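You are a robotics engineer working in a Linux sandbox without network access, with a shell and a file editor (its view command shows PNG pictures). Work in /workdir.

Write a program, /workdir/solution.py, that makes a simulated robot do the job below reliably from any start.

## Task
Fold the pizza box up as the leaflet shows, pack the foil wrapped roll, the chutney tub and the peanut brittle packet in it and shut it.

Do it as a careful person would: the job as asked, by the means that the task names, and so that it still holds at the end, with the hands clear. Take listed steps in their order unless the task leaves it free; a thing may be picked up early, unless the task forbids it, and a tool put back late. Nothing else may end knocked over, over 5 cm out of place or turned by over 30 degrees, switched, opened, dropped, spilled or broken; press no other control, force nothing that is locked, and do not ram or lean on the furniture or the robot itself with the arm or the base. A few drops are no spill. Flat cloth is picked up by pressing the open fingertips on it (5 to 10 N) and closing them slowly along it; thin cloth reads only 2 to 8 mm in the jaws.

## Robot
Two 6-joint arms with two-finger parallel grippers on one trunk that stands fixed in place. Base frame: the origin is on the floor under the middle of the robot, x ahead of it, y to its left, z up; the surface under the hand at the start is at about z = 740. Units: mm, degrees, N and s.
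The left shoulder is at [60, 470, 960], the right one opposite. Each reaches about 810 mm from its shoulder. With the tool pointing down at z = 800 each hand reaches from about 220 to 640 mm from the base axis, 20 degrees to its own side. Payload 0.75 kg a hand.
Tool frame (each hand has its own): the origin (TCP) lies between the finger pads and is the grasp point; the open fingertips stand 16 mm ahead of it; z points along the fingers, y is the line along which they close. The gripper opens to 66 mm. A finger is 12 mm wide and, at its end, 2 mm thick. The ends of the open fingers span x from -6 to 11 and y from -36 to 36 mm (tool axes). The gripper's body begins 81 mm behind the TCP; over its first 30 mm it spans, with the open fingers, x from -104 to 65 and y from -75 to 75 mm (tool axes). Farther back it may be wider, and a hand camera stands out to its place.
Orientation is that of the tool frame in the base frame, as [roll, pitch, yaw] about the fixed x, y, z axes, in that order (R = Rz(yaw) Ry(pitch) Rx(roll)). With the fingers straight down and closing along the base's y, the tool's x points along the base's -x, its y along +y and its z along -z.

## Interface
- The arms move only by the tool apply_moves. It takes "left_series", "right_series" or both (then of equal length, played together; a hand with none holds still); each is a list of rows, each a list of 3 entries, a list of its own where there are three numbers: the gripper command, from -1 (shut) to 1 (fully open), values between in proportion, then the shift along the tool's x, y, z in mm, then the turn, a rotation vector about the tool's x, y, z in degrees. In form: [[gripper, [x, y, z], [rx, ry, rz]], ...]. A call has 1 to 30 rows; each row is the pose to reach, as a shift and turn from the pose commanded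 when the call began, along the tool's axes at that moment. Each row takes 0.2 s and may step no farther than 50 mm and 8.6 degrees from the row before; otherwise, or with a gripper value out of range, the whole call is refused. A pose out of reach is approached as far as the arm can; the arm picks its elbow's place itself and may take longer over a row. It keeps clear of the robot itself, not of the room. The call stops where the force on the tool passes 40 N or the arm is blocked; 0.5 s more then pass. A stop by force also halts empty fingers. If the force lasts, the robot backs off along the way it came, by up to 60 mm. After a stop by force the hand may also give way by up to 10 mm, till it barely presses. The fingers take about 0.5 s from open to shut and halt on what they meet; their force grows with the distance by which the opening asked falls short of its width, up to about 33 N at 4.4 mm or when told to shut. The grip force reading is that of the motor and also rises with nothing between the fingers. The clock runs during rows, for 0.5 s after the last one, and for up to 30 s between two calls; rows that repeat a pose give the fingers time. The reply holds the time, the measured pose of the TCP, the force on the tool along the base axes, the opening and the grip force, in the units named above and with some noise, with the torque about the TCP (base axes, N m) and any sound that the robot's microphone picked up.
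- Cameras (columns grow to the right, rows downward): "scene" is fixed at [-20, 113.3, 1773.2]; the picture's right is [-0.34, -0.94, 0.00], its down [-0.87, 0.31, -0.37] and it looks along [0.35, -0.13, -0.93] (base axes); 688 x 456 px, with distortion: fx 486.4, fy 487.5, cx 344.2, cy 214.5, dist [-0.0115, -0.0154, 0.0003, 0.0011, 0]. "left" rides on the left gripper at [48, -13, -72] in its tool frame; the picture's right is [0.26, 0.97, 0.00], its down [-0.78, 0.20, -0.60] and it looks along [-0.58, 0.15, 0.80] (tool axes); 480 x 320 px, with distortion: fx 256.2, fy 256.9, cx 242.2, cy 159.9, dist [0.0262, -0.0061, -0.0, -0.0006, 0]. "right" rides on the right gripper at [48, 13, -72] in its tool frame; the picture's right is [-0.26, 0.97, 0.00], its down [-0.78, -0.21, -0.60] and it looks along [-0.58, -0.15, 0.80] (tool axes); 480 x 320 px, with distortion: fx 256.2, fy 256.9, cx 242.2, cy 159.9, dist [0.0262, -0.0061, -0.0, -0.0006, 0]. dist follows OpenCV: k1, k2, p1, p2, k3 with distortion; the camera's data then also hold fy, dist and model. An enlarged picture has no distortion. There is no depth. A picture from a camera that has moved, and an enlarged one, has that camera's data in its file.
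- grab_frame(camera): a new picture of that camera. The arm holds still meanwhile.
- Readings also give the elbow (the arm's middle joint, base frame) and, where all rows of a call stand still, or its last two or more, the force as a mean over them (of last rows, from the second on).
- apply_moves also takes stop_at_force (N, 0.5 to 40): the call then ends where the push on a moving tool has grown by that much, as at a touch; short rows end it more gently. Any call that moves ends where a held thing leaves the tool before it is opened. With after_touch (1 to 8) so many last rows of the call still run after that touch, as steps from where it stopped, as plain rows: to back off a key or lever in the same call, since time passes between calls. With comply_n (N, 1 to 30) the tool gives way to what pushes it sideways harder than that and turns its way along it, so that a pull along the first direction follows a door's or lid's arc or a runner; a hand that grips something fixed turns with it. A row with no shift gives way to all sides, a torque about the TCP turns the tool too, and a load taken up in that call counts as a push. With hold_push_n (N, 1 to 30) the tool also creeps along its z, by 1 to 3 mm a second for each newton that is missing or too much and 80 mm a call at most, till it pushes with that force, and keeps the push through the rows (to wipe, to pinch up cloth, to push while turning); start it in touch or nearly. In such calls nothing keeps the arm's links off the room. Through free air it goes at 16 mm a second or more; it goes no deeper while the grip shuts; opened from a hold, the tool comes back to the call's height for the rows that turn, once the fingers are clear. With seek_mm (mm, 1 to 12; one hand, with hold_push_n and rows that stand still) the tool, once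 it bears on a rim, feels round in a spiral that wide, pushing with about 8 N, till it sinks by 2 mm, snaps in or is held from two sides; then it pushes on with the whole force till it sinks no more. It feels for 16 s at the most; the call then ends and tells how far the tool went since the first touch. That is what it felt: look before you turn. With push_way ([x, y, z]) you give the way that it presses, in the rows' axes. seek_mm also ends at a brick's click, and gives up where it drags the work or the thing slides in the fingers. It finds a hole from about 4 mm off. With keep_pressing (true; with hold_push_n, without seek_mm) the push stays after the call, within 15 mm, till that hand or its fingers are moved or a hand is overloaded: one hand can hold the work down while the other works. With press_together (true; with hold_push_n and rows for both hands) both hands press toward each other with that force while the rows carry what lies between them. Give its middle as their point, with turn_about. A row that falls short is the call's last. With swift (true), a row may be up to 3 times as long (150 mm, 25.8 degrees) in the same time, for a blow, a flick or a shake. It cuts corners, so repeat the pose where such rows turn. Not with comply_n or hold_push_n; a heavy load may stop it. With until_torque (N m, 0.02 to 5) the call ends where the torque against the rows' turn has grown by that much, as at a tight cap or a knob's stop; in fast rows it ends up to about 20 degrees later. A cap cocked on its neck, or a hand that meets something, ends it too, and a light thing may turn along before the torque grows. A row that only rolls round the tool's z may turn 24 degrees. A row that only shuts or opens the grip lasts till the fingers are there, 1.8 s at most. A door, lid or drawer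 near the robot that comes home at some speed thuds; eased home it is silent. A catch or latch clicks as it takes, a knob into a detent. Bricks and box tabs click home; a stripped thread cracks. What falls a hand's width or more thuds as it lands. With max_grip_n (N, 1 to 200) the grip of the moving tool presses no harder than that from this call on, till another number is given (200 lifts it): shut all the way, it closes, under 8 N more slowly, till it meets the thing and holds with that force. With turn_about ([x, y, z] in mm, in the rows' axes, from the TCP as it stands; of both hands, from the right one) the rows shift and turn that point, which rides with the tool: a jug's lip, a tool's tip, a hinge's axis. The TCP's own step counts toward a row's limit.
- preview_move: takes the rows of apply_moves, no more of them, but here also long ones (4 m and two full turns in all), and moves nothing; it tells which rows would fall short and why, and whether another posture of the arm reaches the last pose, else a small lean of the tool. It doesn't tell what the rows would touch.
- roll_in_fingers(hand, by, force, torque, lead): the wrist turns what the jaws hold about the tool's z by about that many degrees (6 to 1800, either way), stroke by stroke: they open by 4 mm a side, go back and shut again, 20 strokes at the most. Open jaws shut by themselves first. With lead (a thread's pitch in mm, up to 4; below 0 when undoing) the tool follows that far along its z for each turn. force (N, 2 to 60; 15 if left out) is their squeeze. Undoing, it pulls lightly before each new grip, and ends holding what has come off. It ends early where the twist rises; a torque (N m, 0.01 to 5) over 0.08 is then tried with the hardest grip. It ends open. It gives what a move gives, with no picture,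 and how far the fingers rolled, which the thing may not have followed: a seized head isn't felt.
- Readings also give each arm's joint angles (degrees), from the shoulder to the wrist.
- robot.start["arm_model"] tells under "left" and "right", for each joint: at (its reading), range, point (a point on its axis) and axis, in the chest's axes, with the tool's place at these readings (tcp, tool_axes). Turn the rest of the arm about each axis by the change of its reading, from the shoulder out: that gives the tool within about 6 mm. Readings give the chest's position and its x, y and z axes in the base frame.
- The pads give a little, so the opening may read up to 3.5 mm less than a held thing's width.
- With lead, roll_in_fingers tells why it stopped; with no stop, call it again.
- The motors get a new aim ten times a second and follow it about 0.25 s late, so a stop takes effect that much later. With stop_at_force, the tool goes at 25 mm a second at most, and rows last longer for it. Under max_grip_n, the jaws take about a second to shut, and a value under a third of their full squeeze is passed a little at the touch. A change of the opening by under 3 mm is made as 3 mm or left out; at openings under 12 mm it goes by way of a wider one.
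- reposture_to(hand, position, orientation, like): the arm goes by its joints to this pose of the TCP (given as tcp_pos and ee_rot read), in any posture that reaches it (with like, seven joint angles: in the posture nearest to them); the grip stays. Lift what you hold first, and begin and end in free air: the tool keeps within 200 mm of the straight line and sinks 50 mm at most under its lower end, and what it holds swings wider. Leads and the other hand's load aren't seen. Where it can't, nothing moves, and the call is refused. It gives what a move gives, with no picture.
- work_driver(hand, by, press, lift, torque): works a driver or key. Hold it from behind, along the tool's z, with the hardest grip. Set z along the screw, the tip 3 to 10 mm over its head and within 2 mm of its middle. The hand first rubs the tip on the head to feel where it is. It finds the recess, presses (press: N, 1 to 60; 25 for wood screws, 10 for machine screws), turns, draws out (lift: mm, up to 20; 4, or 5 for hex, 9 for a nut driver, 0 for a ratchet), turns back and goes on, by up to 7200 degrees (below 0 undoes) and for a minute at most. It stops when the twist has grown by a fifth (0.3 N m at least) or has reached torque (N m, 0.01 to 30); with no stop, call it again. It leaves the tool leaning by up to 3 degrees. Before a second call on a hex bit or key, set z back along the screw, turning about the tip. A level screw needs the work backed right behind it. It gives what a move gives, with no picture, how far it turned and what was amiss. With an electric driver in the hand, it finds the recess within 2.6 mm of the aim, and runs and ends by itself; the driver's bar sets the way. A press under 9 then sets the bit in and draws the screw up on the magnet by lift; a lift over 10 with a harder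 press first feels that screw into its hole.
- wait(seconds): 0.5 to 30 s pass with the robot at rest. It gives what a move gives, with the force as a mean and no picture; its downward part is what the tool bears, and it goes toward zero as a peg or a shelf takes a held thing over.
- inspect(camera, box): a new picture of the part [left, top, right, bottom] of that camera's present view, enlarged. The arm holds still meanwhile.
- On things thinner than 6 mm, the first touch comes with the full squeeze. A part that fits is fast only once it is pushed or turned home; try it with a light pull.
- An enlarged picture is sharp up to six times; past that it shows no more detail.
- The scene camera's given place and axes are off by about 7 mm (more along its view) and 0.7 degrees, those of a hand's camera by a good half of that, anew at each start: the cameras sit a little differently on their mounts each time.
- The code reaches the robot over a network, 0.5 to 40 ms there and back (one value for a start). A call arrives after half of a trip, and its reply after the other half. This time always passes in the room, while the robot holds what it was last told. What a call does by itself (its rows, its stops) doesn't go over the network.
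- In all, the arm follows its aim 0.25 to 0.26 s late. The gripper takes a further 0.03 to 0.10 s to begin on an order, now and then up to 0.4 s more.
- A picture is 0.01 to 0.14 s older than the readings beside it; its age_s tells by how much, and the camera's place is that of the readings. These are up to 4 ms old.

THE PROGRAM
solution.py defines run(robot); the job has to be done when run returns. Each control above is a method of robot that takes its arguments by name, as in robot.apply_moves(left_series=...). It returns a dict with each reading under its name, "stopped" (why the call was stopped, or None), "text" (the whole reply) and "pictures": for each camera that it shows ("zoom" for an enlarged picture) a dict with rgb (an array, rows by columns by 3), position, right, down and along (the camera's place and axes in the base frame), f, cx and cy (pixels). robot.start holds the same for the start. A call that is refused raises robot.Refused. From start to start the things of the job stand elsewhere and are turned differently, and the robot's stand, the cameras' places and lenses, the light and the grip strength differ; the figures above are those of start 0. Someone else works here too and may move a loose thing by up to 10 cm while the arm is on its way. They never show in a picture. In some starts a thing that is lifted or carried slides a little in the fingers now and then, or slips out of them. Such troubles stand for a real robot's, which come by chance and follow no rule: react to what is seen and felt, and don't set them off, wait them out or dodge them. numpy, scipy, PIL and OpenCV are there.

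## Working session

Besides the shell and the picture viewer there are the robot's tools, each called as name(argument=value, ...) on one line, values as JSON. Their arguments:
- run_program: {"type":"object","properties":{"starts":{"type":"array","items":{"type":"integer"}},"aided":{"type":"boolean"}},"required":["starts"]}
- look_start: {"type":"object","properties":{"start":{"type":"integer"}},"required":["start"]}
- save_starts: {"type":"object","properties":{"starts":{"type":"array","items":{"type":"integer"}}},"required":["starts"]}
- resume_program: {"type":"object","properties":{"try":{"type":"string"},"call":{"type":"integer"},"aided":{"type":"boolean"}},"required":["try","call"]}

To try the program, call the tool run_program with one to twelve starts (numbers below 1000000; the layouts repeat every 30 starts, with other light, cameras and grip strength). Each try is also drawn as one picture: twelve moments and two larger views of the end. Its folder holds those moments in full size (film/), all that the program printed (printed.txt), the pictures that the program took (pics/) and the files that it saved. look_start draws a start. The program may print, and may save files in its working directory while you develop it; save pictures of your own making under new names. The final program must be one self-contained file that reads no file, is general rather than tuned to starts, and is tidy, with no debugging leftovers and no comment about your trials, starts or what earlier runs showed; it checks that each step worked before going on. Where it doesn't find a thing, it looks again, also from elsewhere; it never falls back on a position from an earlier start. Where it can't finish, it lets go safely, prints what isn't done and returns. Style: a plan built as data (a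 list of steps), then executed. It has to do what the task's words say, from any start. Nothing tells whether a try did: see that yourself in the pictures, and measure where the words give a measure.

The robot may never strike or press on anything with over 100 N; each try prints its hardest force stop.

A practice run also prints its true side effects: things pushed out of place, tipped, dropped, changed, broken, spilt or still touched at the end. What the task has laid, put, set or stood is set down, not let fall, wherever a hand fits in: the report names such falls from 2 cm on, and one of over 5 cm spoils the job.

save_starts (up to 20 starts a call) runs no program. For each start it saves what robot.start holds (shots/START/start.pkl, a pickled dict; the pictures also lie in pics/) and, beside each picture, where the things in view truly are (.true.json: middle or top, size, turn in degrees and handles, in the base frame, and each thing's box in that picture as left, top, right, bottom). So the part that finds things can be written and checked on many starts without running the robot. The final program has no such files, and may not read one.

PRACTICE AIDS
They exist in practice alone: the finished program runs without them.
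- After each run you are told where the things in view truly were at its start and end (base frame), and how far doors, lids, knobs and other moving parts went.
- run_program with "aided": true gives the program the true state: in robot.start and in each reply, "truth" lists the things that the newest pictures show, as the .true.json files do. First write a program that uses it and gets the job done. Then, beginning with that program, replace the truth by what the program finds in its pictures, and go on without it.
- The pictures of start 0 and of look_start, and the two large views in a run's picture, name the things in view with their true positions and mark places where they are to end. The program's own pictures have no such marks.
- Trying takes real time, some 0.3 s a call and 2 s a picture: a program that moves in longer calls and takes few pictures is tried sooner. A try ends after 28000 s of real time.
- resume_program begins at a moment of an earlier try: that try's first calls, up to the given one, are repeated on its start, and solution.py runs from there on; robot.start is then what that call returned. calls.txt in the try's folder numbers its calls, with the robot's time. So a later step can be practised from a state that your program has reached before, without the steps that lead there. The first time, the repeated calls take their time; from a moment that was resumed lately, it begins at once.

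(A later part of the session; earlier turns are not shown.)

run_program(starts=[74,75,78,61,90,92,93,96,97,98,99,100], aided=true)

```text
start 74: the program ran to its end; ended at 519 s after 241 calls; force stops 0; side effects: none; picture: runs/109_start74/film.png
truly, at the start (base frame, mm): pizza box middle [409.0, -250.0, 741.0], turned -150.0 degrees; foil wrapped roll middle [494.0, 48.0, 752.0], turned -174.0 degrees; pizza box inside top [410.0, -251.0, 743.0], turned -150.0 degrees; chutney tub middle [293.0, -22.0, 752.0], turned 48.0 degrees; peanut brittle packet middle [476.0, 177.0, 749.0], turned -72.0 degrees; pizza box front wall middle [354.0, -152.0, 741.0], turned to -0.0 degrees (shut 90.0, open 0.0); pizza box wall top middle [340.0, -127.0, 741.0], turned to -0.0 degrees (shut 90.0, open 0.0); pizza box inner wall middle [325.0, -102.0, 741.0], turned to -0.0 degrees (shut 90.0, open 0.0); pizza box right front ear middle [261.0, -205.0, 741.0], turned to -0.0 degrees (shut 90.0, open 0.0); pizza box right side middle [316.0, -303.0, 741.0], turned to -0.0 degrees (shut 90.0, open 0.0); pizza box left front ear middle [447.0, -99.0, 741.0], turned to -0.0 degrees (shut 90.0, open 0.0); pizza box left side middle [503.0, -197.0, 741.0], turned to -0.0 degrees (shut 90.0, open 0.0); pizza box back wall middle [465.0, -347.0, 741.0], turned to -0.0 degrees (shut 90.0, open 0.0); pizza box right back ear middle [372.0, -400.0, 741.0], turned to 0.0 degrees (shut 90.0, open 0.0); pizza box left back ear middle [558.0, -294.0, 741.0], turned to 0.0 degrees (shut 90.0, open 0.0); leaflet middle [712.0, -281.0, 873.0], turned -74.0 degrees
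truly, at the end (base frame, mm): pizza box middle [378.0, -66.0, 741.0], turned -176.0 degrees; foil wrapped roll middle [360.0, 213.0, 752.0], turned -175.0 degrees; pizza box inside top [379.0, -68.0, 743.0], turned -176.0 degrees; chutney tub middle [281.0, 292.0, 752.0], turned 92.0 degrees; peanut brittle packet middle [469.0, 207.0, 749.0], turned 179.0 degrees; pizza box lid flap middle [399.0, -387.0, 742.0], turned to 0.0 degrees (shut 90.0, open 0.0); pizza box right lid wing middle [296.0, -295.0, 742.0], turned to 0.2 degrees (shut 90.0, open 0.0); pizza box lid middle [392.0, -285.0, 741.0], turned to -0.0 degrees (shut 90.0, open 0.0); pizza box left lid wing middle [489.0, -282.0, 742.0], turned to 0.2 degrees (shut 90.0, open 0.0)
truly, parts that move: pizza box front wall turns from 90 (shut) to 0 (open) degrees: -0 at the start, -0 to 0.2 on the way, 0 at the end; pizza box wall top turns from 90 (shut) to 0 (open) degrees: -0 at the start, -0 to 0.1 on the way, 0 at the end; pizza box inner wall turns from 90 (shut) to 0 (open) degrees: -0 at the start, -0 to -0 on the way, 0 at the end; pizza box right front ear turns from 90 (shut) to 0 (open) degrees: -0 at the start, -0 to -0 on the way, -0 at the end; pizza box right side turns from 90 (shut) to 0 (open) degrees: -0 at the start, -0 to 0.4 on the way, 0.4 at the end; pizza box left front ear turns from 90 (shut) to 0 (open) degrees: -0 at the start, -0 to -0 on the way, -0 at the end; pizza box left side turns from 90 (shut) to 0 (open) degrees: -0 at the start, -0 to 0.6 on the way, 0.6 at the end; pizza box back wall turns from 90 (shut) to 0 (open) degrees: -0 at the start, -0 to 0.1 on the way, 0 at the end
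FAILED check the arms at the working place

start 75: the program ran to its end; ended at 288 s after 148 calls; force stops 0; side effects: none; picture: runs/109_start75/film.png
truly, at the start (base frame, mm): pizza box middle [327.0, -214.0, 741.0], turned 176.0 degrees; foil wrapped roll middle [442.0, 170.0, 752.0], turned -71.0 degrees; pizza box inside top [326.0, -216.0, 743.0], turned 176.0 degrees; chutney tub middle [386.0, 30.0, 752.0], turned -7.0 degrees; peanut brittle packet middle [248.0, 192.0, 749.0], turned -26.0 degrees; pizza box left side middle [433.0, -221.0, 741.0], turned to -0.0 degrees (shut 90.0, open 0.0); pizza box inner wall middle [337.0, -45.0, 741.0], turned to -0.0 degrees (shut 90.0, open 0.0); pizza box back wall middle [319.0, -326.0, 741.0], turned to -0.0 degrees (shut 90.0, open 0.0); pizza box front wall middle [334.0, -102.0, 741.0], turned to -0.0 degrees (shut 90.0, open 0.0); pizza box left back ear middle [426.0, -333.0, 741.0], turned to 0.0 degrees (shut 90.0, open 0.0); pizza box right side middle [220.0, -207.0, 741.0], turned to -0.0 degrees (shut 90.0, open 0.0); pizza box left front ear middle [441.0, -109.0, 741.0], turned to -0.0 degrees (shut 90.0, open 0.0); pizza box wall top middle [336.0, -73.0, 741.0], turned to -0.0 degrees (shut 90.0, open 0.0); leaflet middle [626.0, -267.0, 873.0], turned -99.0 degrees; pizza box right back ear middle [213.0, -319.0, 741.0], turned to 0.0 degrees (shut 90.0, open 0.0); pizza box right front ear middle [227.0, -95.0, 741.0], turned to -0.0 degrees (shut 90.0, open 0.0)
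truly, at the end (base frame, mm): pizza box middle [374.0, -82.0, 741.0], turned 178.0 degrees; foil wrapped roll middle [442.0, 205.0, 752.0], turned 180.0 degrees; pizza box inside top [374.0, -84.0, 743.0], turned 178.0 degrees; chutney tub middle [324.0, 263.0, 752.0], turned 35.0 degrees; peanut brittle packet middle [275.0, 349.0, 749.0], turned 43.0 degrees; pizza box lid flap middle [361.0, -404.0, 741.0], turned to 0.0 degrees (shut 90.0, open 0.0); pizza box right lid wing middle [268.0, -301.0, 742.0], turned to 0.0 degrees (shut 90.0, open 0.0); pizza box lid middle [365.0, -301.0, 741.0], turned to -0.0 degrees (shut 90.0, open 0.0); pizza box left lid wing middle [461.0, -309.0, 742.0], turned to 0.0 degrees (shut 90.0, open 0.0)
truly, parts that move: pizza box left side turns from 90 (shut) to 0 (open) degrees: -0 at the start, -0 to 0.1 on the way, 0.1 at the end; pizza box inner wall turns from 90 (shut) to 0 (open) degrees: -0 at the start, -0 to -0 on the way, -0 at the end; pizza box back wall turns from 90 (shut) to 0 (open) degrees: -0 at the start, -0 to -0 on the way, 0 at the end; pizza box front wall turns from 90 (shut) to 0 (open) degrees: -0 at the start, -0 to -0 on the way, 0 at the end; pizza box left back ear turns from 90 (shut) to 0 (open) degrees: 0 at the start, 0 to 0.1 on the way, 0.1 at the end; pizza box right side turns from 90 (shut) to 0 (open) degrees: -0 at the start, -0 to 0.1 on the way, 0.1 at the end; pizza box left front ear turns from 90 (shut) to 0 (open) degrees: -0 at the start, -0 to -0 on the way, -0 at the end; pizza box wall top turns from 90 (shut) to 0 (open) degrees: -0 at the start, -0 to -0 on the way, -0 at the end
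FAILED check the arms at the working place

start 78: the program ran to its end; ended at 356 s after 179 calls; force stops 2, the hardest at 40 N; side effects: none; picture: runs/109_start78/film.png
truly, at the start (base frame, mm): pizza box middle [249.0, -238.0, 741.0], turned 170.0 degrees; foil wrapped roll middle [535.0, 38.0, 752.0], turned 145.0 degrees; pizza box inside top [249.0, -240.0, 743.0], turned 170.0 degrees; chutney tub middle [449.0, -65.0, 752.0], turned -12.0 degrees; peanut brittle packet middle [262.0, 76.0, 749.0], turned -91.0 degrees; pizza box left side middle [354.0, -257.0, 741.0], turned to -0.0 degrees (shut 90.0, open 0.0); pizza box left back ear middle [335.0, -367.0, 741.0], turned to 0.0 degrees (shut 90.0, open 0.0); pizza box left front ear middle [374.0, -146.0, 741.0], turned to -0.0 degrees (shut 90.0, open 0.0); pizza box back wall middle [229.0, -349.0, 741.0], turned to -0.0 degrees (shut 90.0, open 0.0); pizza box left lid wing middle [305.0, -474.0, 741.0], turned to 0.0 degrees (shut 90.0, open 0.0); pizza box front wall middle [269.0, -128.0, 741.0], turned to -0.0 degrees (shut 90.0, open 0.0); leaflet middle [661.0, -312.0, 873.0], turned -73.0 degrees; pizza box inner wall middle [279.0, -71.0, 741.0], turned to -0.0 degrees (shut 90.0, open 0.0); pizza box wall top middle [274.0, -99.0, 741.0], turned to -0.0 degrees (shut 90.0, open 0.0); pizza box lid middle [211.0, -454.0, 741.0], turned to 0.0 degrees (shut 90.0, open 0.0); pizza box lid flap middle [193.0, -555.0, 741.0], turned to 0.0 degrees (shut 90.0, open 0.0)
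truly, at the end (base frame, mm): pizza box middle [354.0, -73.0, 742.0], turned 176.0 degrees; foil wrapped roll middle [534.0, 214.0, 752.0], turned -179.0 degrees; pizza box inside top [354.0, -75.0, 743.0], turned 176.0 degrees; chutney tub middle [410.0, 223.0, 752.0], turned -42.0 degrees; peanut brittle packet middle [266.0, 218.0, 749.0], turned 179.0 degrees; pizza box lid flap middle [333.0, -394.0, 741.0], turned to 0.0 degrees (shut 90.0, open 0.0); pizza box right lid wing middle [243.0, -289.0, 742.0], turned to 0.0 degrees (shut 90.0, open 0.0); pizza box lid middle [340.0, -292.0, 741.0], turned to 0.0 degrees (shut 90.0, open 0.0); pizza box left lid wing middle [436.0, -301.0, 742.0], turned to 0.1 degrees (shut 90.0, open 0.0)
truly, parts that move: pizza box left side turns from 90 (shut) to 0 (open) degrees: -0 at the start, -0 to 0.1 on the way, 0.1 at the end; pizza box left back ear turns from 90 (shut) to 0 (open) degrees: 0 at the start, 0 to 0.2 on the way, 0.2 at the end; pizza box left front ear turns from 90 (shut) to 0 (open) degrees: -0 at the start, -0 to -0 on the way, 0 at the end; pizza box back wall turns from 90 (shut) to 0 (open) degrees: -0 at the start, -0 to -0 on the way, -0 at the end; pizza box left lid wing turns from 90 (shut) to 0 (open) degrees: 0 at the start, 0 to 0.1 on the way, 0.1 at the end; pizza box front wall turns from 90 (shut) to 0 (open) degrees: -0 at the start, -0 to -0 on the way, 0 at the end; pizza box inner wall turns from 90 (shut) to 0 (open) degrees: -0 at the start, -0 to -0 on the way, 0 at the end; pizza box wall top turns from 90 (shut) to 0 (open) degrees: -0 at the start, -0 to -0 on the way, 0 at the end
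FAILED check the arms at the working place

start 61: the program ran to its end; ended at 127 s after 68 calls; force stops 0; side effects: none; picture: runs/109_start61/film.png
truly, at the start (base frame, mm): pizza box middle [364.0, -181.0, 741.0], turned 177.0 degrees; foil wrapped roll middle [472.0, 162.0, 752.0], turned -88.0 degrees; pizza box inside top [364.0, -183.0, 743.0], turned 177.0 degrees; chutney tub middle [500.0, 32.0, 752.0], turned -2.0 degrees; peanut brittle packet middle [233.0, 72.0, 749.0], turned -178.0 degrees; pizza box back wall middle [358.0, -294.0, 741.0], turned to -0.0 degrees (shut 90.0, open 0.0); pizza box right side middle [257.0, -176.0, 741.0], turned to -0.0 degrees (shut 90.0, open 0.0); pizza box left side middle [471.0, -187.0, 741.0], turned to -0.0 degrees (shut 90.0, open 0.0); pizza box right back ear middle [252.0, -288.0, 741.0], turned to 0.0 degrees (shut 90.0, open 0.0); pizza box front wall middle [369.0, -69.0, 741.0], turned to -0.0 degrees (shut 90.0, open 0.0); pizza box left back ear middle [465.0, -298.0, 741.0], turned to 0.0 degrees (shut 90.0, open 0.0); pizza box wall top middle [371.0, -40.0, 741.0], turned to -0.0 degrees (shut 90.0, open 0.0); pizza box right front ear middle [262.0, -64.0, 741.0], turned to -0.0 degrees (shut 90.0, open 0.0); pizza box left front ear middle [476.0, -74.0, 741.0], turned to -0.0 degrees (shut 90.0, open 0.0); pizza box inner wall middle [372.0, -12.0, 741.0], turned to -0.0 degrees (shut 90.0, open 0.0); pizza box lid middle [353.0, -401.0, 741.0], turned to 0.0 degrees (shut 90.0, open 0.0)
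truly, at the end (base frame, mm): pizza box middle [364.0, -181.0, 741.0], turned 177.0 degrees; foil wrapped roll middle [472.0, 162.0, 752.0], turned -88.0 degrees; pizza box inside top [364.0, -183.0, 743.0], turned 177.0 degrees; chutney tub middle [500.0, 32.0, 752.0], turned -2.0 degrees; peanut brittle packet middle [233.0, 72.0, 749.0], turned -178.0 degrees; pizza box lid flap middle [348.0, -503.0, 741.0], turned to 0.0 degrees (shut 90.0, open 0.0); pizza box right lid wing middle [256.0, -399.0, 741.0], turned to 0.0 degrees (shut 90.0, open 0.0); pizza box lid middle [353.0, -401.0, 741.0], turned to 0.0 degrees (shut 90.0, open 0.0); pizza box left lid wing middle [450.0, -408.0, 741.0], turned to 0.0 degrees (shut 90.0, open 0.0); pizza box right back ear middle [252.0, -288.0, 741.0], turned to 0.0 degrees (shut 90.0, open 0.0); pizza box back wall middle [358.0, -294.0, 741.0], turned to -0.0 degrees (shut 90.0, open 0.0); pizza box left back ear middle [465.0, -298.0, 741.0], turned to 0.0 degrees (shut 90.0, open 0.0)
truly, parts that move: pizza box back wall turns from 90 (shut) to 0 (open) degrees: -0 at the start, -0 to -0 on the way, -0 at the end; pizza box right side turns from 90 (shut) to 0 (open) degrees: -0 at the start, -0 to -0 on the way, -0 at the end; pizza box left side turns from 90 (shut) to 0 (open) degrees: -0 at the start, -0 to -0 on the way, -0 at the end; pizza box right back ear turns from 90 (shut) to 0 (open) degrees: 0 at the start, 0 to 0 on the way, 0 at the end; pizza box front wall turns from 90 (shut) to 0 (open) degrees: -0 at the start, -0 to -0 on the way, -0 at the end; pizza box left back ear turns from 90 (shut) to 0 (open) degrees: 0 at the start, 0 to 0 on the way, 0 at the end; pizza box wall top turns from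 90 (shut) to 0 (open) degrees: -0 at the start, -0 to -0 on the way, -0 at the end; pizza box right front ear turns from 90 (shut) to 0 (open) degrees: -0 at the start, -0 to -0 on the way, -0 at the end
FAILED check the arms against the cameras

start 90: the program ran to its end; ended at 126 s after 68 calls; force stops 0; side effects: none; picture: runs/109_start90/film.png
truly, at the start (base frame, mm): pizza box middle [356.0, -111.0, 741.0], turned -177.0 degrees; foil wrapped roll middle [491.0, 125.0, 752.0], turned 137.0 degrees; pizza box inside top [356.0, -113.0, 743.0], turned -177.0 degrees; chutney tub middle [352.0, 148.0, 752.0], turned 148.0 degrees; peanut brittle packet middle [301.0, 288.0, 749.0], turned 51.0 degrees; pizza box right side middle [249.0, -116.0, 741.0], turned to -0.0 degrees (shut 90.0, open 0.0); pizza box back wall middle [362.0, -223.0, 741.0], turned to -0.0 degrees (shut 90.0, open 0.0); pizza box right back ear middle [255.0, -228.0, 741.0], turned to 0.0 degrees (shut 90.0, open 0.0); pizza box left side middle [463.0, -105.0, 741.0], turned to -0.0 degrees (shut 90.0, open 0.0); pizza box front wall middle [350.0, 1.0, 741.0], turned to -0.0 degrees (shut 90.0, open 0.0); pizza box inner wall middle [347.0, 58.0, 741.0], turned to -0.0 degrees (shut 90.0, open 0.0); pizza box right front ear middle [243.0, -4.0, 741.0], turned to -0.0 degrees (shut 90.0, open 0.0); pizza box wall top middle [349.0, 30.0, 741.0], turned to -0.0 degrees (shut 90.0, open 0.0); pizza box left back ear middle [469.0, -217.0, 741.0], turned to 0.0 degrees (shut 90.0, open 0.0); pizza box left front ear middle [457.0, 7.0, 741.0], turned to -0.0 degrees (shut 90.0, open 0.0); pizza box lid middle [367.0, -330.0, 741.0], turned to 0.0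 degrees (shut 90.0, open 0.0)
truly, at the end (base frame, mm): pizza box middle [356.0, -111.0, 741.0], turned -177.0 degrees; foil wrapped roll middle [491.0, 125.0, 752.0], turned 137.0 degrees; pizza box inside top [356.0, -113.0, 743.0], turned -177.0 degrees; chutney tub middle [352.0, 148.0, 752.0], turned 148.0 degrees; peanut brittle packet middle [301.0, 288.0, 749.0], turned 51.0 degrees; pizza box lid flap middle [373.0, -432.0, 741.0], turned to 0.0 degrees (shut 90.0, open 0.0); pizza box right lid wing middle [271.0, -338.0, 741.0], turned to 0.0 degrees (shut 90.0, open 0.0); pizza box lid middle [367.0, -330.0, 741.0], turned to 0.0 degrees (shut 90.0, open 0.0); pizza box left lid wing middle [464.0, -328.0, 741.0], turned to 0.0 degrees (shut 90.0, open 0.0); pizza box right back ear middle [255.0, -228.0, 741.0], turned to 0.0 degrees (shut 90.0, open 0.0); pizza box back wall middle [362.0, -223.0, 741.0], turned to -0.0 degrees (shut 90.0, open 0.0)
truly, parts that move: pizza box right side turns from 90 (shut) to 0 (open) degrees: -0 at the start, -0 to -0 on the way, -0 at the end; pizza box back wall turns from 90 (shut) to 0 (open) degrees: -0 at the start, -0 to -0 on the way, -0 at the end; pizza box right back ear turns from 90 (shut) to 0 (open) degrees: 0 at the start, 0 to 0 on the way, 0 at the end; pizza box left side turns from 90 (shut) to 0 (open) degrees: -0 at the start, -0 to -0 on the way, -0 at the end; pizza box front wall turns from 90 (shut) to 0 (open) degrees: -0 at the start, -0 to -0 on the way, -0 at the end; pizza box inner wall turns from 90 (shut) to 0 (open) degrees: -0 at the start, -0 to -0 on the way, -0 at the end; pizza box right front ear turns from 90 (shut) to 0 (open) degrees: -0 at the start, -0 to -0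 on the way, -0 at the end; pizza box wall top turns from 90 (shut) to 0 (open) degrees: -0 at the start, -0 to -0 on the way, -0 at the end
FAILED check the arms against the cameras

start 92: the program ran to its end; ended at 127 s after 68 calls; force stops 0; side effects: none; picture: runs/109_start92/film.png
truly, at the start (base frame, mm): pizza box middle [301.0, -276.0, 741.0], turned 173.0 degrees; foil wrapped roll middle [419.0, 8.0, 752.0], turned -118.0 degrees; pizza box inside top [301.0, -278.0, 743.0], turned 173.0 degrees; chutney tub middle [257.0, 2.0, 752.0], turned -86.0 degrees; peanut brittle packet middle [300.0, 86.0, 749.0], turned 60.0 degrees; pizza box left back ear middle [395.0, -400.0, 741.0], turned to 0.0 degrees (shut 90.0, open 0.0); pizza box left side middle [408.0, -289.0, 741.0], turned to -0.0 degrees (shut 90.0, open 0.0); pizza box back wall middle [288.0, -388.0, 741.0], turned to -0.0 degrees (shut 90.0, open 0.0); pizza box left lid wing middle [372.0, -509.0, 741.0], turned to 0.0 degrees (shut 90.0, open 0.0); pizza box lid middle [276.0, -494.0, 741.0], turned to 0.0 degrees (shut 90.0, open 0.0); pizza box left front ear middle [420.0, -177.0, 741.0], turned to -0.0 degrees (shut 90.0, open 0.0); leaflet middle [686.0, -363.0, 873.0], turned -97.0 degrees; pizza box right back ear middle [182.0, -375.0, 741.0], turned to 0.0 degrees (shut 90.0, open 0.0); pizza box front wall middle [314.0, -165.0, 741.0], turned to -0.0 degrees (shut 90.0, open 0.0); pizza box inner wall middle [321.0, -108.0, 741.0], turned to -0.0 degrees (shut 90.0, open 0.0); pizza box right side middle [195.0, -264.0, 741.0], turned to -0.0 degrees (shut 90.0, open 0.0)
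truly, at the end (base frame, mm): pizza box middle [301.0, -276.0, 741.0], turned 173.0 degrees; foil wrapped roll middle [419.0, 8.0, 752.0], turned -118.0 degrees; pizza box inside top [301.0, -278.0, 743.0], turned 173.0 degrees; chutney tub middle [257.0, 2.0, 752.0], turned -86.0 degrees; peanut brittle packet middle [300.0, 86.0, 749.0], turned 60.0 degrees; pizza box lid flap middle [264.0, -596.0, 741.0], turned to 0.0 degrees (shut 90.0, open 0.0); pizza box lid middle [276.0, -494.0, 741.0], turned to 0.0 degrees (shut 90.0, open 0.0); pizza box left lid wing middle [372.0, -509.0, 741.0], turned to 0.0 degrees (shut 90.0, open 0.0); pizza box right lid wing middle [180.0, -486.0, 741.0], turned to 0.0 degrees (shut 90.0, open 0.0); pizza box back wall middle [288.0, -388.0, 741.0], turned to -0.0 degrees (shut 90.0, open 0.0); pizza box left back ear middle [395.0, -400.0, 741.0], turned to 0.0 degrees (shut 90.0, open 0.0); pizza box right back ear middle [182.0, -375.0, 741.0], turned to 0.0 degrees (shut 90.0, open 0.0); pizza box left side middle [408.0, -289.0, 741.0], turned to -0.0 degrees (shut 90.0, open 0.0); pizza box right side middle [195.0, -264.0, 741.0], turned to -0.0 degrees (shut 90.0, open 0.0)
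truly, parts that move: pizza box left back ear turns from 90 (shut) to 0 (open) degrees: 0 at the start, 0 to 0 on the way, 0 at the end; pizza box left side turns from 90 (shut) to 0 (open) degrees: -0 at the start, -0 to -0 on the way, -0 at the end; pizza box back wall turns from 90 (shut) to 0 (open) degrees: -0 at the start, -0 to -0 on the way, -0 at the end; pizza box left lid wing turns from 90 (shut) to 0 (open) degrees: 0 at the start, 0 to 0 on the way, 0 at the end; pizza box lid turns from 90 (shut) to 0 (open) degrees: 0 at the start, 0 to 0 on the way, 0 at the end; pizza box left front ear turns from 90 (shut) to 0 (open) degrees: -0 at the start, -0 to -0 on the way, -0 at the end; pizza box right back ear turns from 90 (shut) to 0 (open) degrees: 0 at the start, 0 to 0 on the way, 0 at the end; pizza box front wall turns from 90 (shut) to 0 (open) degrees: -0 at the start, -0 to -0 on the way, -0 at the end
FAILED check the arms against the cameras

start 93: the program ran to its end; ended at 127 s after 68 calls; force stops 0; side effects: none; picture: runs/109_start93/film.png
truly, at the start (base frame, mm): pizza box middle [326.0, -250.0, 741.0], turned -177.0 degrees; foil wrapped roll middle [435.0, -7.0, 752.0], turned 173.0 degrees; pizza box inside top [326.0, -251.0, 743.0], turned -177.0 degrees; chutney tub middle [355.0, 229.0, 752.0], turned 129.0 degrees; peanut brittle packet middle [533.0, 137.0, 749.0], turned 122.0 degrees; pizza box front wall middle [321.0, -137.0, 741.0], turned to -0.0 degrees (shut 90.0, open 0.0); pizza box wall top middle [319.0, -109.0, 741.0], turned to -0.0 degrees (shut 90.0, open 0.0); pizza box inner wall middle [318.0, -80.0, 741.0], turned to -0.0 degrees (shut 90.0, open 0.0); pizza box left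 front ear middle [427.0, -132.0, 741.0], turned to -0.0 degrees (shut 90.0, open 0.0); pizza box right front ear middle [214.0, -143.0, 741.0], turned to -0.0 degrees (shut 90.0, open 0.0); pizza box left side middle [433.0, -244.0, 741.0], turned to -0.0 degrees (shut 90.0, open 0.0); pizza box right side middle [219.0, -255.0, 741.0], turned to -0.0 degrees (shut 90.0, open 0.0); pizza box back wall middle [332.0, -362.0, 741.0], turned to -0.0 degrees (shut 90.0, open 0.0); pizza box left back ear middle [439.0, -356.0, 741.0], turned to 0.0 degrees (shut 90.0, open 0.0); pizza box right back ear middle [225.0, -367.0, 741.0], turned to 0.0 degrees (shut 90.0, open 0.0); pizza box lid middle [337.0, -469.0, 741.0], turned to 0.0 degrees (shut 90.0, open 0.0)
truly, at the end (base frame, mm): pizza box middle [326.0, -250.0, 741.0], turned -177.0 degrees; foil wrapped roll middle [435.0, -7.0, 752.0], turned 173.0 degrees; pizza box inside top [326.0, -251.0, 743.0], turned -177.0 degrees; chutney tub middle [355.0, 229.0, 752.0], turned 129.0 degrees; peanut brittle packet middle [533.0, 137.0, 749.0], turned 122.0 degrees; pizza box lid flap middle [342.0, -571.0, 741.0], turned to 0.0 degrees (shut 90.0, open 0.0); pizza box right lid wing middle [241.0, -477.0, 741.0], turned to 0.0 degrees (shut 90.0, open 0.0); pizza box lid middle [337.0, -469.0, 741.0], turned to 0.0 degrees (shut 90.0, open 0.0); pizza box left lid wing middle [434.0, -467.0, 741.0], turned to 0.0 degrees (shut 90.0, open 0.0); pizza box right back ear middle [225.0, -367.0, 741.0], turned to 0.0 degrees (shut 90.0, open 0.0); pizza box back wall middle [332.0, -362.0, 741.0], turned to -0.0 degrees (shut 90.0, open 0.0); pizza box left back ear middle [439.0, -356.0, 741.0], turned to 0.0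 degrees (shut 90.0, open 0.0); pizza box right side middle [219.0, -255.0, 741.0], turned to -0.0 degrees (shut 90.0, open 0.0); pizza box left side middle [433.0, -244.0, 741.0], turned to -0.0 degrees (shut 90.0, open 0.0)
truly, parts that move: pizza box front wall turns from 90 (shut) to 0 (open) degrees: -0 at the start, -0 to -0 on the way, -0 at the end; pizza box wall top turns from 90 (shut) to 0 (open) degrees: -0 at the start, -0 to -0 on the way, -0 at the end; pizza box inner wall turns from 90 (shut) to 0 (open) degrees: -0 at the start, -0 to -0 on the way, -0 at the end; pizza box left front ear turns from 90 (shut) to 0 (open) degrees: -0 at the start, -0 to -0 on the way, -0 at the end; pizza box right front ear turns from 90 (shut) to 0 (open) degrees: -0 at the start, -0 to -0 on the way, -0 at the end; pizza box left side turns from 90 (shut) to 0 (open) degrees: -0 at the start, -0 to -0 on the way, -0 at the end; pizza box right side turns from 90 (shut) to 0 (open) degrees: -0 at the start, -0 to -0 on the way, -0 at the end; pizza box back wall turns from 90 (shut) to 0 (open) degrees: -0 at the start, -0 to -0 on the way, -0 at the end
FAILED check the arms against the cameras

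start 96: the program ran to its end; ended at 343 s after 179 calls; force stops 0; side effects: none; picture: runs/109_start96/film.png
truly, at the start (base frame, mm): pizza box middle [445.0, -153.0, 741.0], turned 171.0 degrees; foil wrapped roll middle [532.0, 95.0, 752.0], turned 56.0 degrees; pizza box inside top [445.0, -154.0, 743.0], turned 171.0 degrees; chutney tub middle [352.0, 74.0, 752.0], turned -47.0 degrees; peanut brittle packet middle [390.0, 207.0, 749.0], turned -50.0 degrees; pizza box right side middle [339.0, -137.0, 741.0], turned to -0.0 degrees (shut 90.0, open 0.0); pizza box right front ear middle [356.0, -25.0, 741.0], turned to -0.0 degrees (shut 90.0, open 0.0); pizza box front wall middle [462.0, -42.0, 741.0], turned to -0.0 degrees (shut 90.0, open 0.0); pizza box right back ear middle [322.0, -247.0, 741.0], turned to 0.0 degrees (shut 90.0, open 0.0); pizza box wall top middle [466.0, -13.0, 741.0], turned to -0.0 degrees (shut 90.0, open 0.0); pizza box inner wall middle [471.0, 15.0, 741.0], turned to -0.0 degrees (shut 90.0, open 0.0); pizza box back wall middle [428.0, -264.0, 741.0], turned to -0.0 degrees (shut 90.0, open 0.0); pizza box left side middle [551.0, -169.0, 741.0], turned to -0.0 degrees (shut 90.0, open 0.0); pizza box left front ear middle [568.0, -58.0, 741.0], turned to -0.0 degrees (shut 90.0, open 0.0); pizza box right lid wing middle [316.0, -358.0, 741.0], turned to 0.0 degrees (shut 90.0, open 0.0); pizza box left back ear middle [534.0, -279.0, 741.0], turned to 0.0 degrees (shut 90.0, open 0.0)
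truly, at the end (base frame, mm): pizza box middle [380.0, -72.0, 741.0], turned 179.0 degrees; foil wrapped roll middle [526.0, 216.0, 752.0], turned 0.0 degrees; pizza box inside top [380.0, -73.0, 743.0], turned 179.0 degrees; chutney tub middle [294.0, 217.0, 752.0], turned -47.0 degrees; peanut brittle packet middle [444.0, 294.0, 749.0], turned -135.0 degrees; pizza box lid flap middle [377.0, -393.0, 741.0], turned to 0.0 degrees (shut 90.0, open 0.0); pizza box right lid wing middle [281.0, -293.0, 742.0], turned to 0.2 degrees (shut 90.0, open 0.0); pizza box lid middle [377.0, -291.0, 742.0], turned to -0.0 degrees (shut 90.0, open 0.0); pizza box left lid wing middle [474.0, -295.0, 742.0], turned to 0.0 degrees (shut 90.0, open 0.0)
truly, parts that move: pizza box right side turns from 90 (shut) to 0 (open) degrees: -0 at the start, -0 to 0.3 on the way, 0.3 at the end; pizza box right front ear turns from 90 (shut) to 0 (open) degrees: -0 at the start, -0 to -0 on the way, 0 at the end; pizza box front wall turns from 90 (shut) to 0 (open) degrees: -0 at the start, -0 to 0.1 on the way, 0.1 at the end; pizza box right back ear turns from 90 (shut) to 0 (open) degrees: 0 at the start, 0 to 0.3 on the way, 0.3 at the end; pizza box wall top turns from 90 (shut) to 0 (open) degrees: -0 at the start, -0 to -0 on the way, 0 at the end; pizza box inner wall turns from 90 (shut) to 0 (open) degrees: -0 at the start, -0 to -0 on the way, 0 at the end; pizza box back wall turns from 90 (shut) to 0 (open) degrees: -0 at the start, -0 to -0 on the way, 0 at the end; pizza box left side turns from 90 (shut) to 0 (open) degrees: -0 at the start, -0 to 0.1 on the way, 0.1 at the end
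FAILED check the arms at the working place

start 97: the program ran to its end; ended at 129 s after 68 calls; force stops 0; side effects: none; picture: runs/109_start97/film.png
truly, at the start (base frame, mm): pizza box middle [381.0, -192.0, 741.0], turned 150.0 degrees; foil wrapped roll middle [437.0, 108.0, 752.0], turned 105.0 degrees; pizza box inside top [380.0, -193.0, 743.0], turned 150.0 degrees; chutney tub middle [355.0, 216.0, 752.0], turned 121.0 degrees; peanut brittle packet middle [298.0, 75.0, 749.0], turned 148.0 degrees; pizza box right side middle [288.0, -137.0, 741.0], turned to -0.0 degrees (shut 90.0, open 0.0); pizza box right back ear middle [232.0, -234.0, 741.0], turned to 0.0 degrees (shut 90.0, open 0.0); pizza box right front ear middle [345.0, -40.0, 741.0], turned to -0.0 degrees (shut 90.0, open 0.0); pizza box back wall middle [324.0, -288.0, 741.0], turned to -0.0 degrees (shut 90.0, open 0.0); pizza box front wall middle [437.0, -95.0, 741.0], turned to -0.0 degrees (shut 90.0, open 0.0); pizza box wall top middle [452.0, -70.0, 741.0], turned to -0.0 degrees (shut 90.0, open 0.0); pizza box inner wall middle [466.0, -45.0, 741.0], turned to -0.0 degrees (shut 90.0, open 0.0); pizza box right lid wing middle [185.0, -335.0, 741.0], turned to 0.0 degrees (shut 90.0, open 0.0); pizza box left side middle [473.0, -246.0, 741.0], turned to -0.0 degrees (shut 90.0, open 0.0); pizza box lid middle [270.0, -381.0, 741.0], turned to 0.0 degrees (shut 90.0, open 0.0); pizza box left back ear middle [416.0, -342.0, 741.0], turned to 0.0 degrees (shut 90.0, open 0.0)
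truly, at the end (base frame, mm): pizza box middle [381.0, -192.0, 741.0], turned 150.0 degrees; foil wrapped roll middle [437.0, 108.0, 752.0], turned 105.0 degrees; pizza box inside top [380.0, -193.0, 743.0], turned 150.0 degrees; chutney tub middle [355.0, 216.0, 752.0], turned 121.0 degrees; peanut brittle packet middle [298.0, 75.0, 749.0], turned 148.0 degrees; pizza box lid flap middle [218.0, -469.0, 741.0], turned to 0.0 degrees (shut 90.0, open 0.0); pizza box left lid wing middle [352.0, -433.0, 741.0], turned to 0.0 degrees (shut 90.0, open 0.0); pizza box lid middle [270.0, -381.0, 741.0], turned to 0.0 degrees (shut 90.0, open 0.0); pizza box right lid wing middle [185.0, -335.0, 741.0], turned to 0.0 degrees (shut 90.0, open 0.0); pizza box left back ear middle [416.0, -342.0, 741.0], turned to 0.0 degrees (shut 90.0, open 0.0); pizza box back wall middle [324.0, -288.0, 741.0], turned to -0.0 degrees (shut 90.0, open 0.0); pizza box right back ear middle [232.0, -234.0, 741.0], turned to 0.0 degrees (shut 90.0, open 0.0)
truly, parts that move: pizza box right side turns from 90 (shut) to 0 (open) degrees: -0 at the start, -0 to -0 on the way, -0 at the end; pizza box right back ear turns from 90 (shut) to 0 (open) degrees: 0 at the start, 0 to 0 on the way, 0 at the end; pizza box right front ear turns from 90 (shut) to 0 (open) degrees: -0 at the start, -0 to -0 on the way, -0 at the end; pizza box back wall turns from 90 (shut) to 0 (open) degrees: -0 at the start, -0 to -0 on the way, -0 at the end; pizza box front wall turns from 90 (shut) to 0 (open) degrees: -0 at the start, -0 to -0 on the way, -0 at the end; pizza box wall top turns from 90 (shut) to 0 (open) degrees: -0 at the start, -0 to -0 on the way, -0 at the end; pizza box inner wall turns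 from 90 (shut) to 0 (open) degrees: -0 at the start, -0 to -0 on the way, -0 at the end; pizza box right lid wing turns from 90 (shut) to 0 (open) degrees: 0 at the start, 0 to 0 on the way, 0 at the end
FAILED check the arms against the cameras

start 98: the program ran to its end; ended at 320 s after 166 calls; force stops 0; side effects: none; picture: runs/109_start98/film.png
truly, at the start (base frame, mm): pizza box middle [357.0, -74.0, 741.0], turned -172.0 degrees; foil wrapped roll middle [578.0, 120.0, 752.0], turned 4.0 degrees; pizza box inside top [358.0, -76.0, 743.0], turned -172.0 degrees; chutney tub middle [468.0, 161.0, 752.0], turned -41.0 degrees; peanut brittle packet middle [299.0, 203.0, 749.0], turned -84.0 degrees; pizza box back wall middle [373.0, -186.0, 741.0], turned to -0.0 degrees (shut 90.0, open 0.0); pizza box inner wall middle [333.0, 93.0, 741.0], turned to -0.0 degrees (shut 90.0, open 0.0); pizza box right side middle [251.0, -90.0, 741.0], turned to -0.0 degrees (shut 90.0, open 0.0); pizza box right back ear middle [267.0, -200.0, 741.0], turned to 0.0 degrees (shut 90.0, open 0.0); pizza box wall top middle [337.0, 65.0, 741.0], turned to -0.0 degrees (shut 90.0, open 0.0); pizza box left front ear middle [447.0, 52.0, 741.0], turned to -0.0 degrees (shut 90.0, open 0.0); pizza box front wall middle [341.0, 37.0, 741.0], turned to -0.0 degrees (shut 90.0, open 0.0); pizza box left side middle [463.0, -59.0, 741.0], turned to -0.0 degrees (shut 90.0, open 0.0); pizza box left back ear middle [479.0, -170.0, 741.0], turned to 0.0 degrees (shut 90.0, open 0.0); pizza box right front ear middle [235.0, 22.0, 741.0], turned to -0.0 degrees (shut 90.0, open 0.0); pizza box lid middle [389.0, -291.0, 741.0], turned to 0.0 degrees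 (shut 90.0, open 0.0)
truly, at the end (base frame, mm): pizza box middle [380.0, -70.0, 741.0], turned -178.0 degrees; foil wrapped roll middle [557.0, 246.0, 752.0], turned 46.0 degrees; pizza box inside top [380.0, -72.0, 743.0], turned -178.0 degrees; chutney tub middle [430.0, 216.0, 752.0], turned -41.0 degrees; peanut brittle packet middle [294.0, 213.0, 749.0], turned -180.0 degrees; pizza box lid flap middle [389.0, -392.0, 741.0], turned to 0.0 degrees (shut 90.0, open 0.0); pizza box right lid wing middle [290.0, -295.0, 742.0], turned to 0.2 degrees (shut 90.0, open 0.0); pizza box lid middle [386.0, -289.0, 742.0], turned to -0.0 degrees (shut 90.0, open 0.0); pizza box left lid wing middle [483.0, -290.0, 742.0], turned to 0.1 degrees (shut 90.0, open 0.0)
truly, parts that move: pizza box back wall turns from 90 (shut) to 0 (open) degrees: -0 at the start, -0 to -0 on the way, 0 at the end; pizza box inner wall turns from 90 (shut) to 0 (open) degrees: -0 at the start, -0 to -0 on the way, 0 at the end; pizza box right side turns from 90 (shut) to 0 (open) degrees: -0 at the start, -0 to 0.3 on the way, 0.3 at the end; pizza box right back ear turns from 90 (shut) to 0 (open) degrees: 0 at the start, 0 to 0.3 on the way, 0.3 at the end; pizza box wall top turns from 90 (shut) to 0 (open) degrees: -0 at the start, -0 to -0 on the way, 0 at the end; pizza box left front ear turns from 90 (shut) to 0 (open) degrees: -0 at the start, -0 to -0 on the way, 0 at the end; pizza box front wall turns from 90 (shut) to 0 (open) degrees: -0 at the start, -0 to 0.1 on the way, 0.1 at the end; pizza box left side turns from 90 (shut) to 0 (open) degrees: -0 at the start, -0 to 0.4 on the way, 0.4 at the end
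FAILED check the arms at the working place

start 99: the program ran to its end; ended at 323 s after 160 calls; force stops 0; side effects: none; picture: runs/109_start99/film.png
truly, at the start (base frame, mm): pizza box middle [277.0, -153.0, 741.0], turned -171.0 degrees; foil wrapped roll middle [505.0, 10.0, 752.0], turned -13.0 degrees; pizza box inside top [277.0, -155.0, 743.0], turned -171.0 degrees; chutney tub middle [289.0, 113.0, 752.0], turned 10.0 degrees; peanut brittle packet middle [394.0, 191.0, 749.0], turned -137.0 degrees; pizza box left side middle [383.0, -137.0, 741.0], turned to -0.0 degrees (shut 90.0, open 0.0); pizza box back wall middle [294.0, -264.0, 741.0], turned to -0.0 degrees (shut 90.0, open 0.0); pizza box left back ear middle [400.0, -248.0, 741.0], turned to 0.0 degrees (shut 90.0, open 0.0); pizza box front wall middle [260.0, -42.0, 741.0], turned to -0.0 degrees (shut 90.0, open 0.0); pizza box left front ear middle [366.0, -26.0, 741.0], turned to -0.0 degrees (shut 90.0, open 0.0); pizza box inner wall middle [251.0, 14.0, 741.0], turned to -0.0 degrees (shut 90.0, open 0.0); pizza box right side middle [171.0, -170.0, 741.0], turned to 0.0 degrees (shut 90.0, open 0.0); pizza box wall top middle [256.0, -14.0, 741.0], turned to -0.0 degrees (shut 90.0, open 0.0); pizza box right back ear middle [188.0, -280.0, 741.0], turned to 0.0 degrees (shut 90.0, open 0.0); pizza box lid middle [310.0, -370.0, 741.0], turned to 0.0 degrees (shut 90.0, open 0.0); pizza box left lid wing middle [406.0, -359.0, 741.0], turned to 0.0 degrees (shut 90.0, open 0.0)
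truly, at the end (base frame, mm): pizza box middle [379.0, -81.0, 742.0], turned -178.0 degrees; foil wrapped roll middle [516.0, 207.0, 752.0], turned -1.0 degrees; pizza box inside top [379.0, -83.0, 743.0], turned -178.0 degrees; chutney tub middle [285.0, 215.0, 752.0], turned 10.0 degrees; peanut brittle packet middle [366.0, 212.0, 749.0], turned 169.0 degrees; pizza box lid flap middle [388.0, -403.0, 741.0], turned to 0.0 degrees (shut 90.0, open 0.0); pizza box right lid wing middle [288.0, -306.0, 742.0], turned to 0.0 degrees (shut 90.0, open 0.0); pizza box lid middle [385.0, -300.0, 741.0], turned to 0.0 degrees (shut 90.0, open 0.0); pizza box left lid wing middle [482.0, -301.0, 742.0], turned to 0.1 degrees (shut 90.0, open 0.0); pizza box right back ear middle [275.0, -196.0, 742.0], turned to 0.2 degrees (shut 90.0, open 0.0)
truly, parts that move: pizza box left side turns from 90 (shut) to 0 (open) degrees: -0 at the start, -0 to 0.2 on the way, 0.2 at the end; pizza box back wall turns from 90 (shut) to 0 (open) degrees: -0 at the start, -0 to -0 on the way, -0 at the end; pizza box left back ear turns from 90 (shut) to 0 (open) degrees: 0 at the start, 0 to 0.2 on the way, 0.2 at the end; pizza box front wall turns from 90 (shut) to 0 (open) degrees: -0 at the start, -0 to 0.1 on the way, 0 at the end; pizza box left front ear turns from 90 (shut) to 0 (open) degrees: -0 at the start, -0 to -0 on the way, 0 at the end; pizza box inner wall turns from 90 (shut) to 0 (open) degrees: -0 at the start, -0 to -0 on the way, 0 at the end; pizza box right side turns from 90 (shut) to 0 (open) degrees: 0 at the start, 0 to 0.1 on the way, 0.1 at the end; pizza box wall top turns from 90 (shut) to 0 (open) degrees: -0 at the start, -0 to -0 on the way, 0 at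 the end
FAILED check the arms at the working place

start 100: the program ran to its end; ended at 310 s after 164 calls; force stops 0; side effects: none; picture: runs/109_start100/film.png
truly, at the start (base frame, mm): pizza box middle [451.0, -312.0, 741.0], turned 175.0 degrees; foil wrapped roll middle [543.0, 10.0, 752.0], turned -71.0 degrees; pizza box inside top [451.0, -314.0, 743.0], turned 175.0 degrees; chutney tub middle [329.0, -65.0, 752.0], turned 83.0 degrees; peanut brittle packet middle [321.0, 198.0, 749.0], turned -89.0 degrees; pizza box back wall middle [442.0, -424.0, 741.0], turned to -0.0 degrees (shut 90.0, open 0.0); pizza box inner wall middle [465.0, -143.0, 741.0], turned to -0.0 degrees (shut 90.0, open 0.0); pizza box right side middle [344.0, -303.0, 741.0], turned to -0.0 degrees (shut 90.0, open 0.0); pizza box left side middle [558.0, -321.0, 741.0], turned to -0.0 degrees (shut 90.0, open 0.0); pizza box right front ear middle [354.0, -191.0, 741.0], turned to -0.0 degrees (shut 90.0, open 0.0); pizza box right back ear middle [335.0, -415.0, 741.0], turned to 0.0 degrees (shut 90.0, open 0.0); pizza box front wall middle [460.0, -200.0, 741.0], turned to -0.0 degrees (shut 90.0, open 0.0); pizza box wall top middle [463.0, -172.0, 741.0], turned to -0.0 degrees (shut 90.0, open 0.0); pizza box left back ear middle [548.0, -433.0, 741.0], turned to 0.0 degrees (shut 90.0, open 0.0); pizza box left front ear middle [567.0, -209.0, 741.0], turned to -0.0 degrees (shut 90.0, open 0.0); pizza box lid middle [433.0, -531.0, 741.0], turned to 0.0 degrees (shut 90.0, open 0.0)
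truly, at the end (base frame, mm): pizza box middle [376.0, -78.0, 741.0], turned 180.0 degrees; foil wrapped roll middle [542.0, 245.0, 752.0], turned -135.0 degrees; pizza box inside top [376.0, -80.0, 743.0], turned 180.0 degrees; chutney tub middle [417.0, 215.0, 752.0], turned 24.0 degrees; peanut brittle packet middle [320.0, 212.0, 749.0], turned -179.0 degrees; pizza box lid flap middle [374.0, -399.0, 742.0], turned to 0.0 degrees (shut 90.0, open 0.0); pizza box right lid wing middle [278.0, -300.0, 742.0], turned to 0.1 degrees (shut 90.0, open 0.0); pizza box lid middle [375.0, -297.0, 742.0], turned to -0.0 degrees (shut 90.0, open 0.0); pizza box left lid wing middle [471.0, -301.0, 742.0], turned to 0.0 degrees (shut 90.0, open 0.0)
truly, parts that move: pizza box back wall turns from 90 (shut) to 0 (open) degrees: -0 at the start, -0 to -0 on the way, 0 at the end; pizza box inner wall turns from 90 (shut) to 0 (open) degrees: -0 at the start, -0 to -0 on the way, 0 at the end; pizza box right side turns from 90 (shut) to 0 (open) degrees: -0 at the start, -0 to 0.3 on the way, 0.3 at the end; pizza box left side turns from 90 (shut) to 0 (open) degrees: -0 at the start, -0 to 0.3 on the way, 0.3 at the end; pizza box right front ear turns from 90 (shut) to 0 (open) degrees: -0 at the start, -0 to 0.2 on the way, 0.2 at the end; pizza box right back ear turns from 90 (shut) to 0 (open) degrees: 0 at the start, 0 to 0.3 on the way, 0.3 at the end; pizza box front wall turns from 90 (shut) to 0 (open) degrees: -0 at the start, -0 to -0 on the way, 0 at the end; pizza box wall top turns from 90 (shut) to 0 (open) degrees: -0 at the start, -0 to -0 on the way, 0 at the end
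FAILED check the arms at the working place
```

```bash
cd /workdir; grep -n GOOD_FIT src/*.py; sed -n '/def see_fingers/,/def find_box/p' src/b_vision.py; grep " cal " runs/109_start61/log.txt | head -8;  grep " cal " runs/109_start74/log.txt | head -14
```

```text
src/b_vision.py:197:GOOD_FIT = 0.6      # share of an outline that has to match
src/b_vision.py:327:        self.x, self.P = after if fit > GOOD_FIT else before
src/e_job.py:125:                    if fit < GOOD_FIT:
src/e_job.py:127:                    good[hand] += min(fit, fingers) >= GOOD_FIT
    def see_fingers(self, view, tool):
        """Learn how a hand's camera sits on its mount from its own fingertips. `tool` is the pose as read."""
        seen, facing = view.dark_outline()
        if len(seen) < 50:
            return 0.0
        points, tangents = finger_edges(view.width)
        middles = np.c_[np.full(len(points), 2), np.sign(points[:, 1]) * (view.width / 2 + 3), np.zeros(len(points))]

        def measure(radius):
            T = inv(view.given @ nudge(self.x[self.MOUNT[view.camera]])) @ tool
            P = apply(T, points)
            xy, n = project_edges(P, tangents @ T[:3, :3].T, view.f)
            n *= np.sign(((xy - project_edges(apply(T, middles), P, view.f)[0]) * n).sum(1))[:, None]
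            nearest, good = pair(xy, n, seen, facing, radius)
            slopes = pixel_slopes(P, n, view.f)
            J = np.zeros((len(P), len(self.x)))
            J[:, self.MOUNT[view.camera]] = -np.c_[slopes, np.cross(P, slopes)]
            return ((xy - seen[nearest]) * n).sum(1)[good], J[good], 3.0

        before, results = (self.x, self.P), []
        for shift in product((0, -4, 4), (0, -4, 4), (0, -9, 9)):
            (self.x, self.P), offset = before, np.zeros(len(self.x))
            offset[self.MOUNT[view.camera]][:3] = shift
            miss = self.refine(measure, (15, 10, 6, 4, 2, 1.5, 1.5), offset)
            results.append((np.sum(np.abs(miss) < 0.8) / len(points), self.x, self.P))
        fit, *after = max(results, key=lambda result: result[0])
        self.x, self.P = after if fit > GOOD_FIT else before
        return fit

    def find_box(self, view, turns):
8 cal l 0.95 -22,144,87 d [ 2.4 -6.7 -3.2]
11 cal l 1.00 -6,217,87 d [-0.7 -1.1 -0.2]
14 cal l 0.94 -39,135,91 d [ 0.2 -0.1 -0.1]
18 cal r 0.97 -18,-168,93 d [-0.4  5.1 -1.6]
21 cal r 1.00 6,-240,89 d [ 0.6 -0.6  0.4]
24 cal r 1.00 -40,-158,94 d [0.2 0.4 0.1]
29 cal l 0.96 -23,151,92 d [-0.1 -0.3  0.2]
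32 cal l 0.99 -7,218,88 d [-0.2  0.  -0.1]
8 cal l 0.99 7,188,85 d [6.9 9.8 1.6]
11 cal l 0.99 49,207,86 d [-0.7  0.2  0.2]
14 cal l 0.99 -23,172,83 d [ 0.2 -0.7  0.2]
18 cal r 0.92 -38,-154,95 d [-3.1  4.   1.3]
21 cal r 0.99 -51,-226,86 d [-2.1 -1.9 -2.4]
24 cal r 0.92 -43,-133,93 d [0.4 1.  0.5]
29 cal l 0.99 3,179,83 d [ 0.2 -0.2  0.4]
32 cal l 0.98 50,204,86 d [ 0.3 -0.1  0.2]
35 cal l 0.99 -23,173,84 d [-0.1  0.2 -0.1]
39 cal r 0.95 -34,-159,92 d [-0.  -0.  -0.1]
42 cal r 0.99 -52,-224,87 d [-0.1 -0.1 -0.3]
45 cal r 0.92 -43,-134,92 d [0.1 0.3 0.1]
180 cal l 0.96 10,255,84 d [-0.6 -0.5 -0.8]
183 cal l 0.99 32,158,87 d [ 0.1 -0.4  0.1]
```

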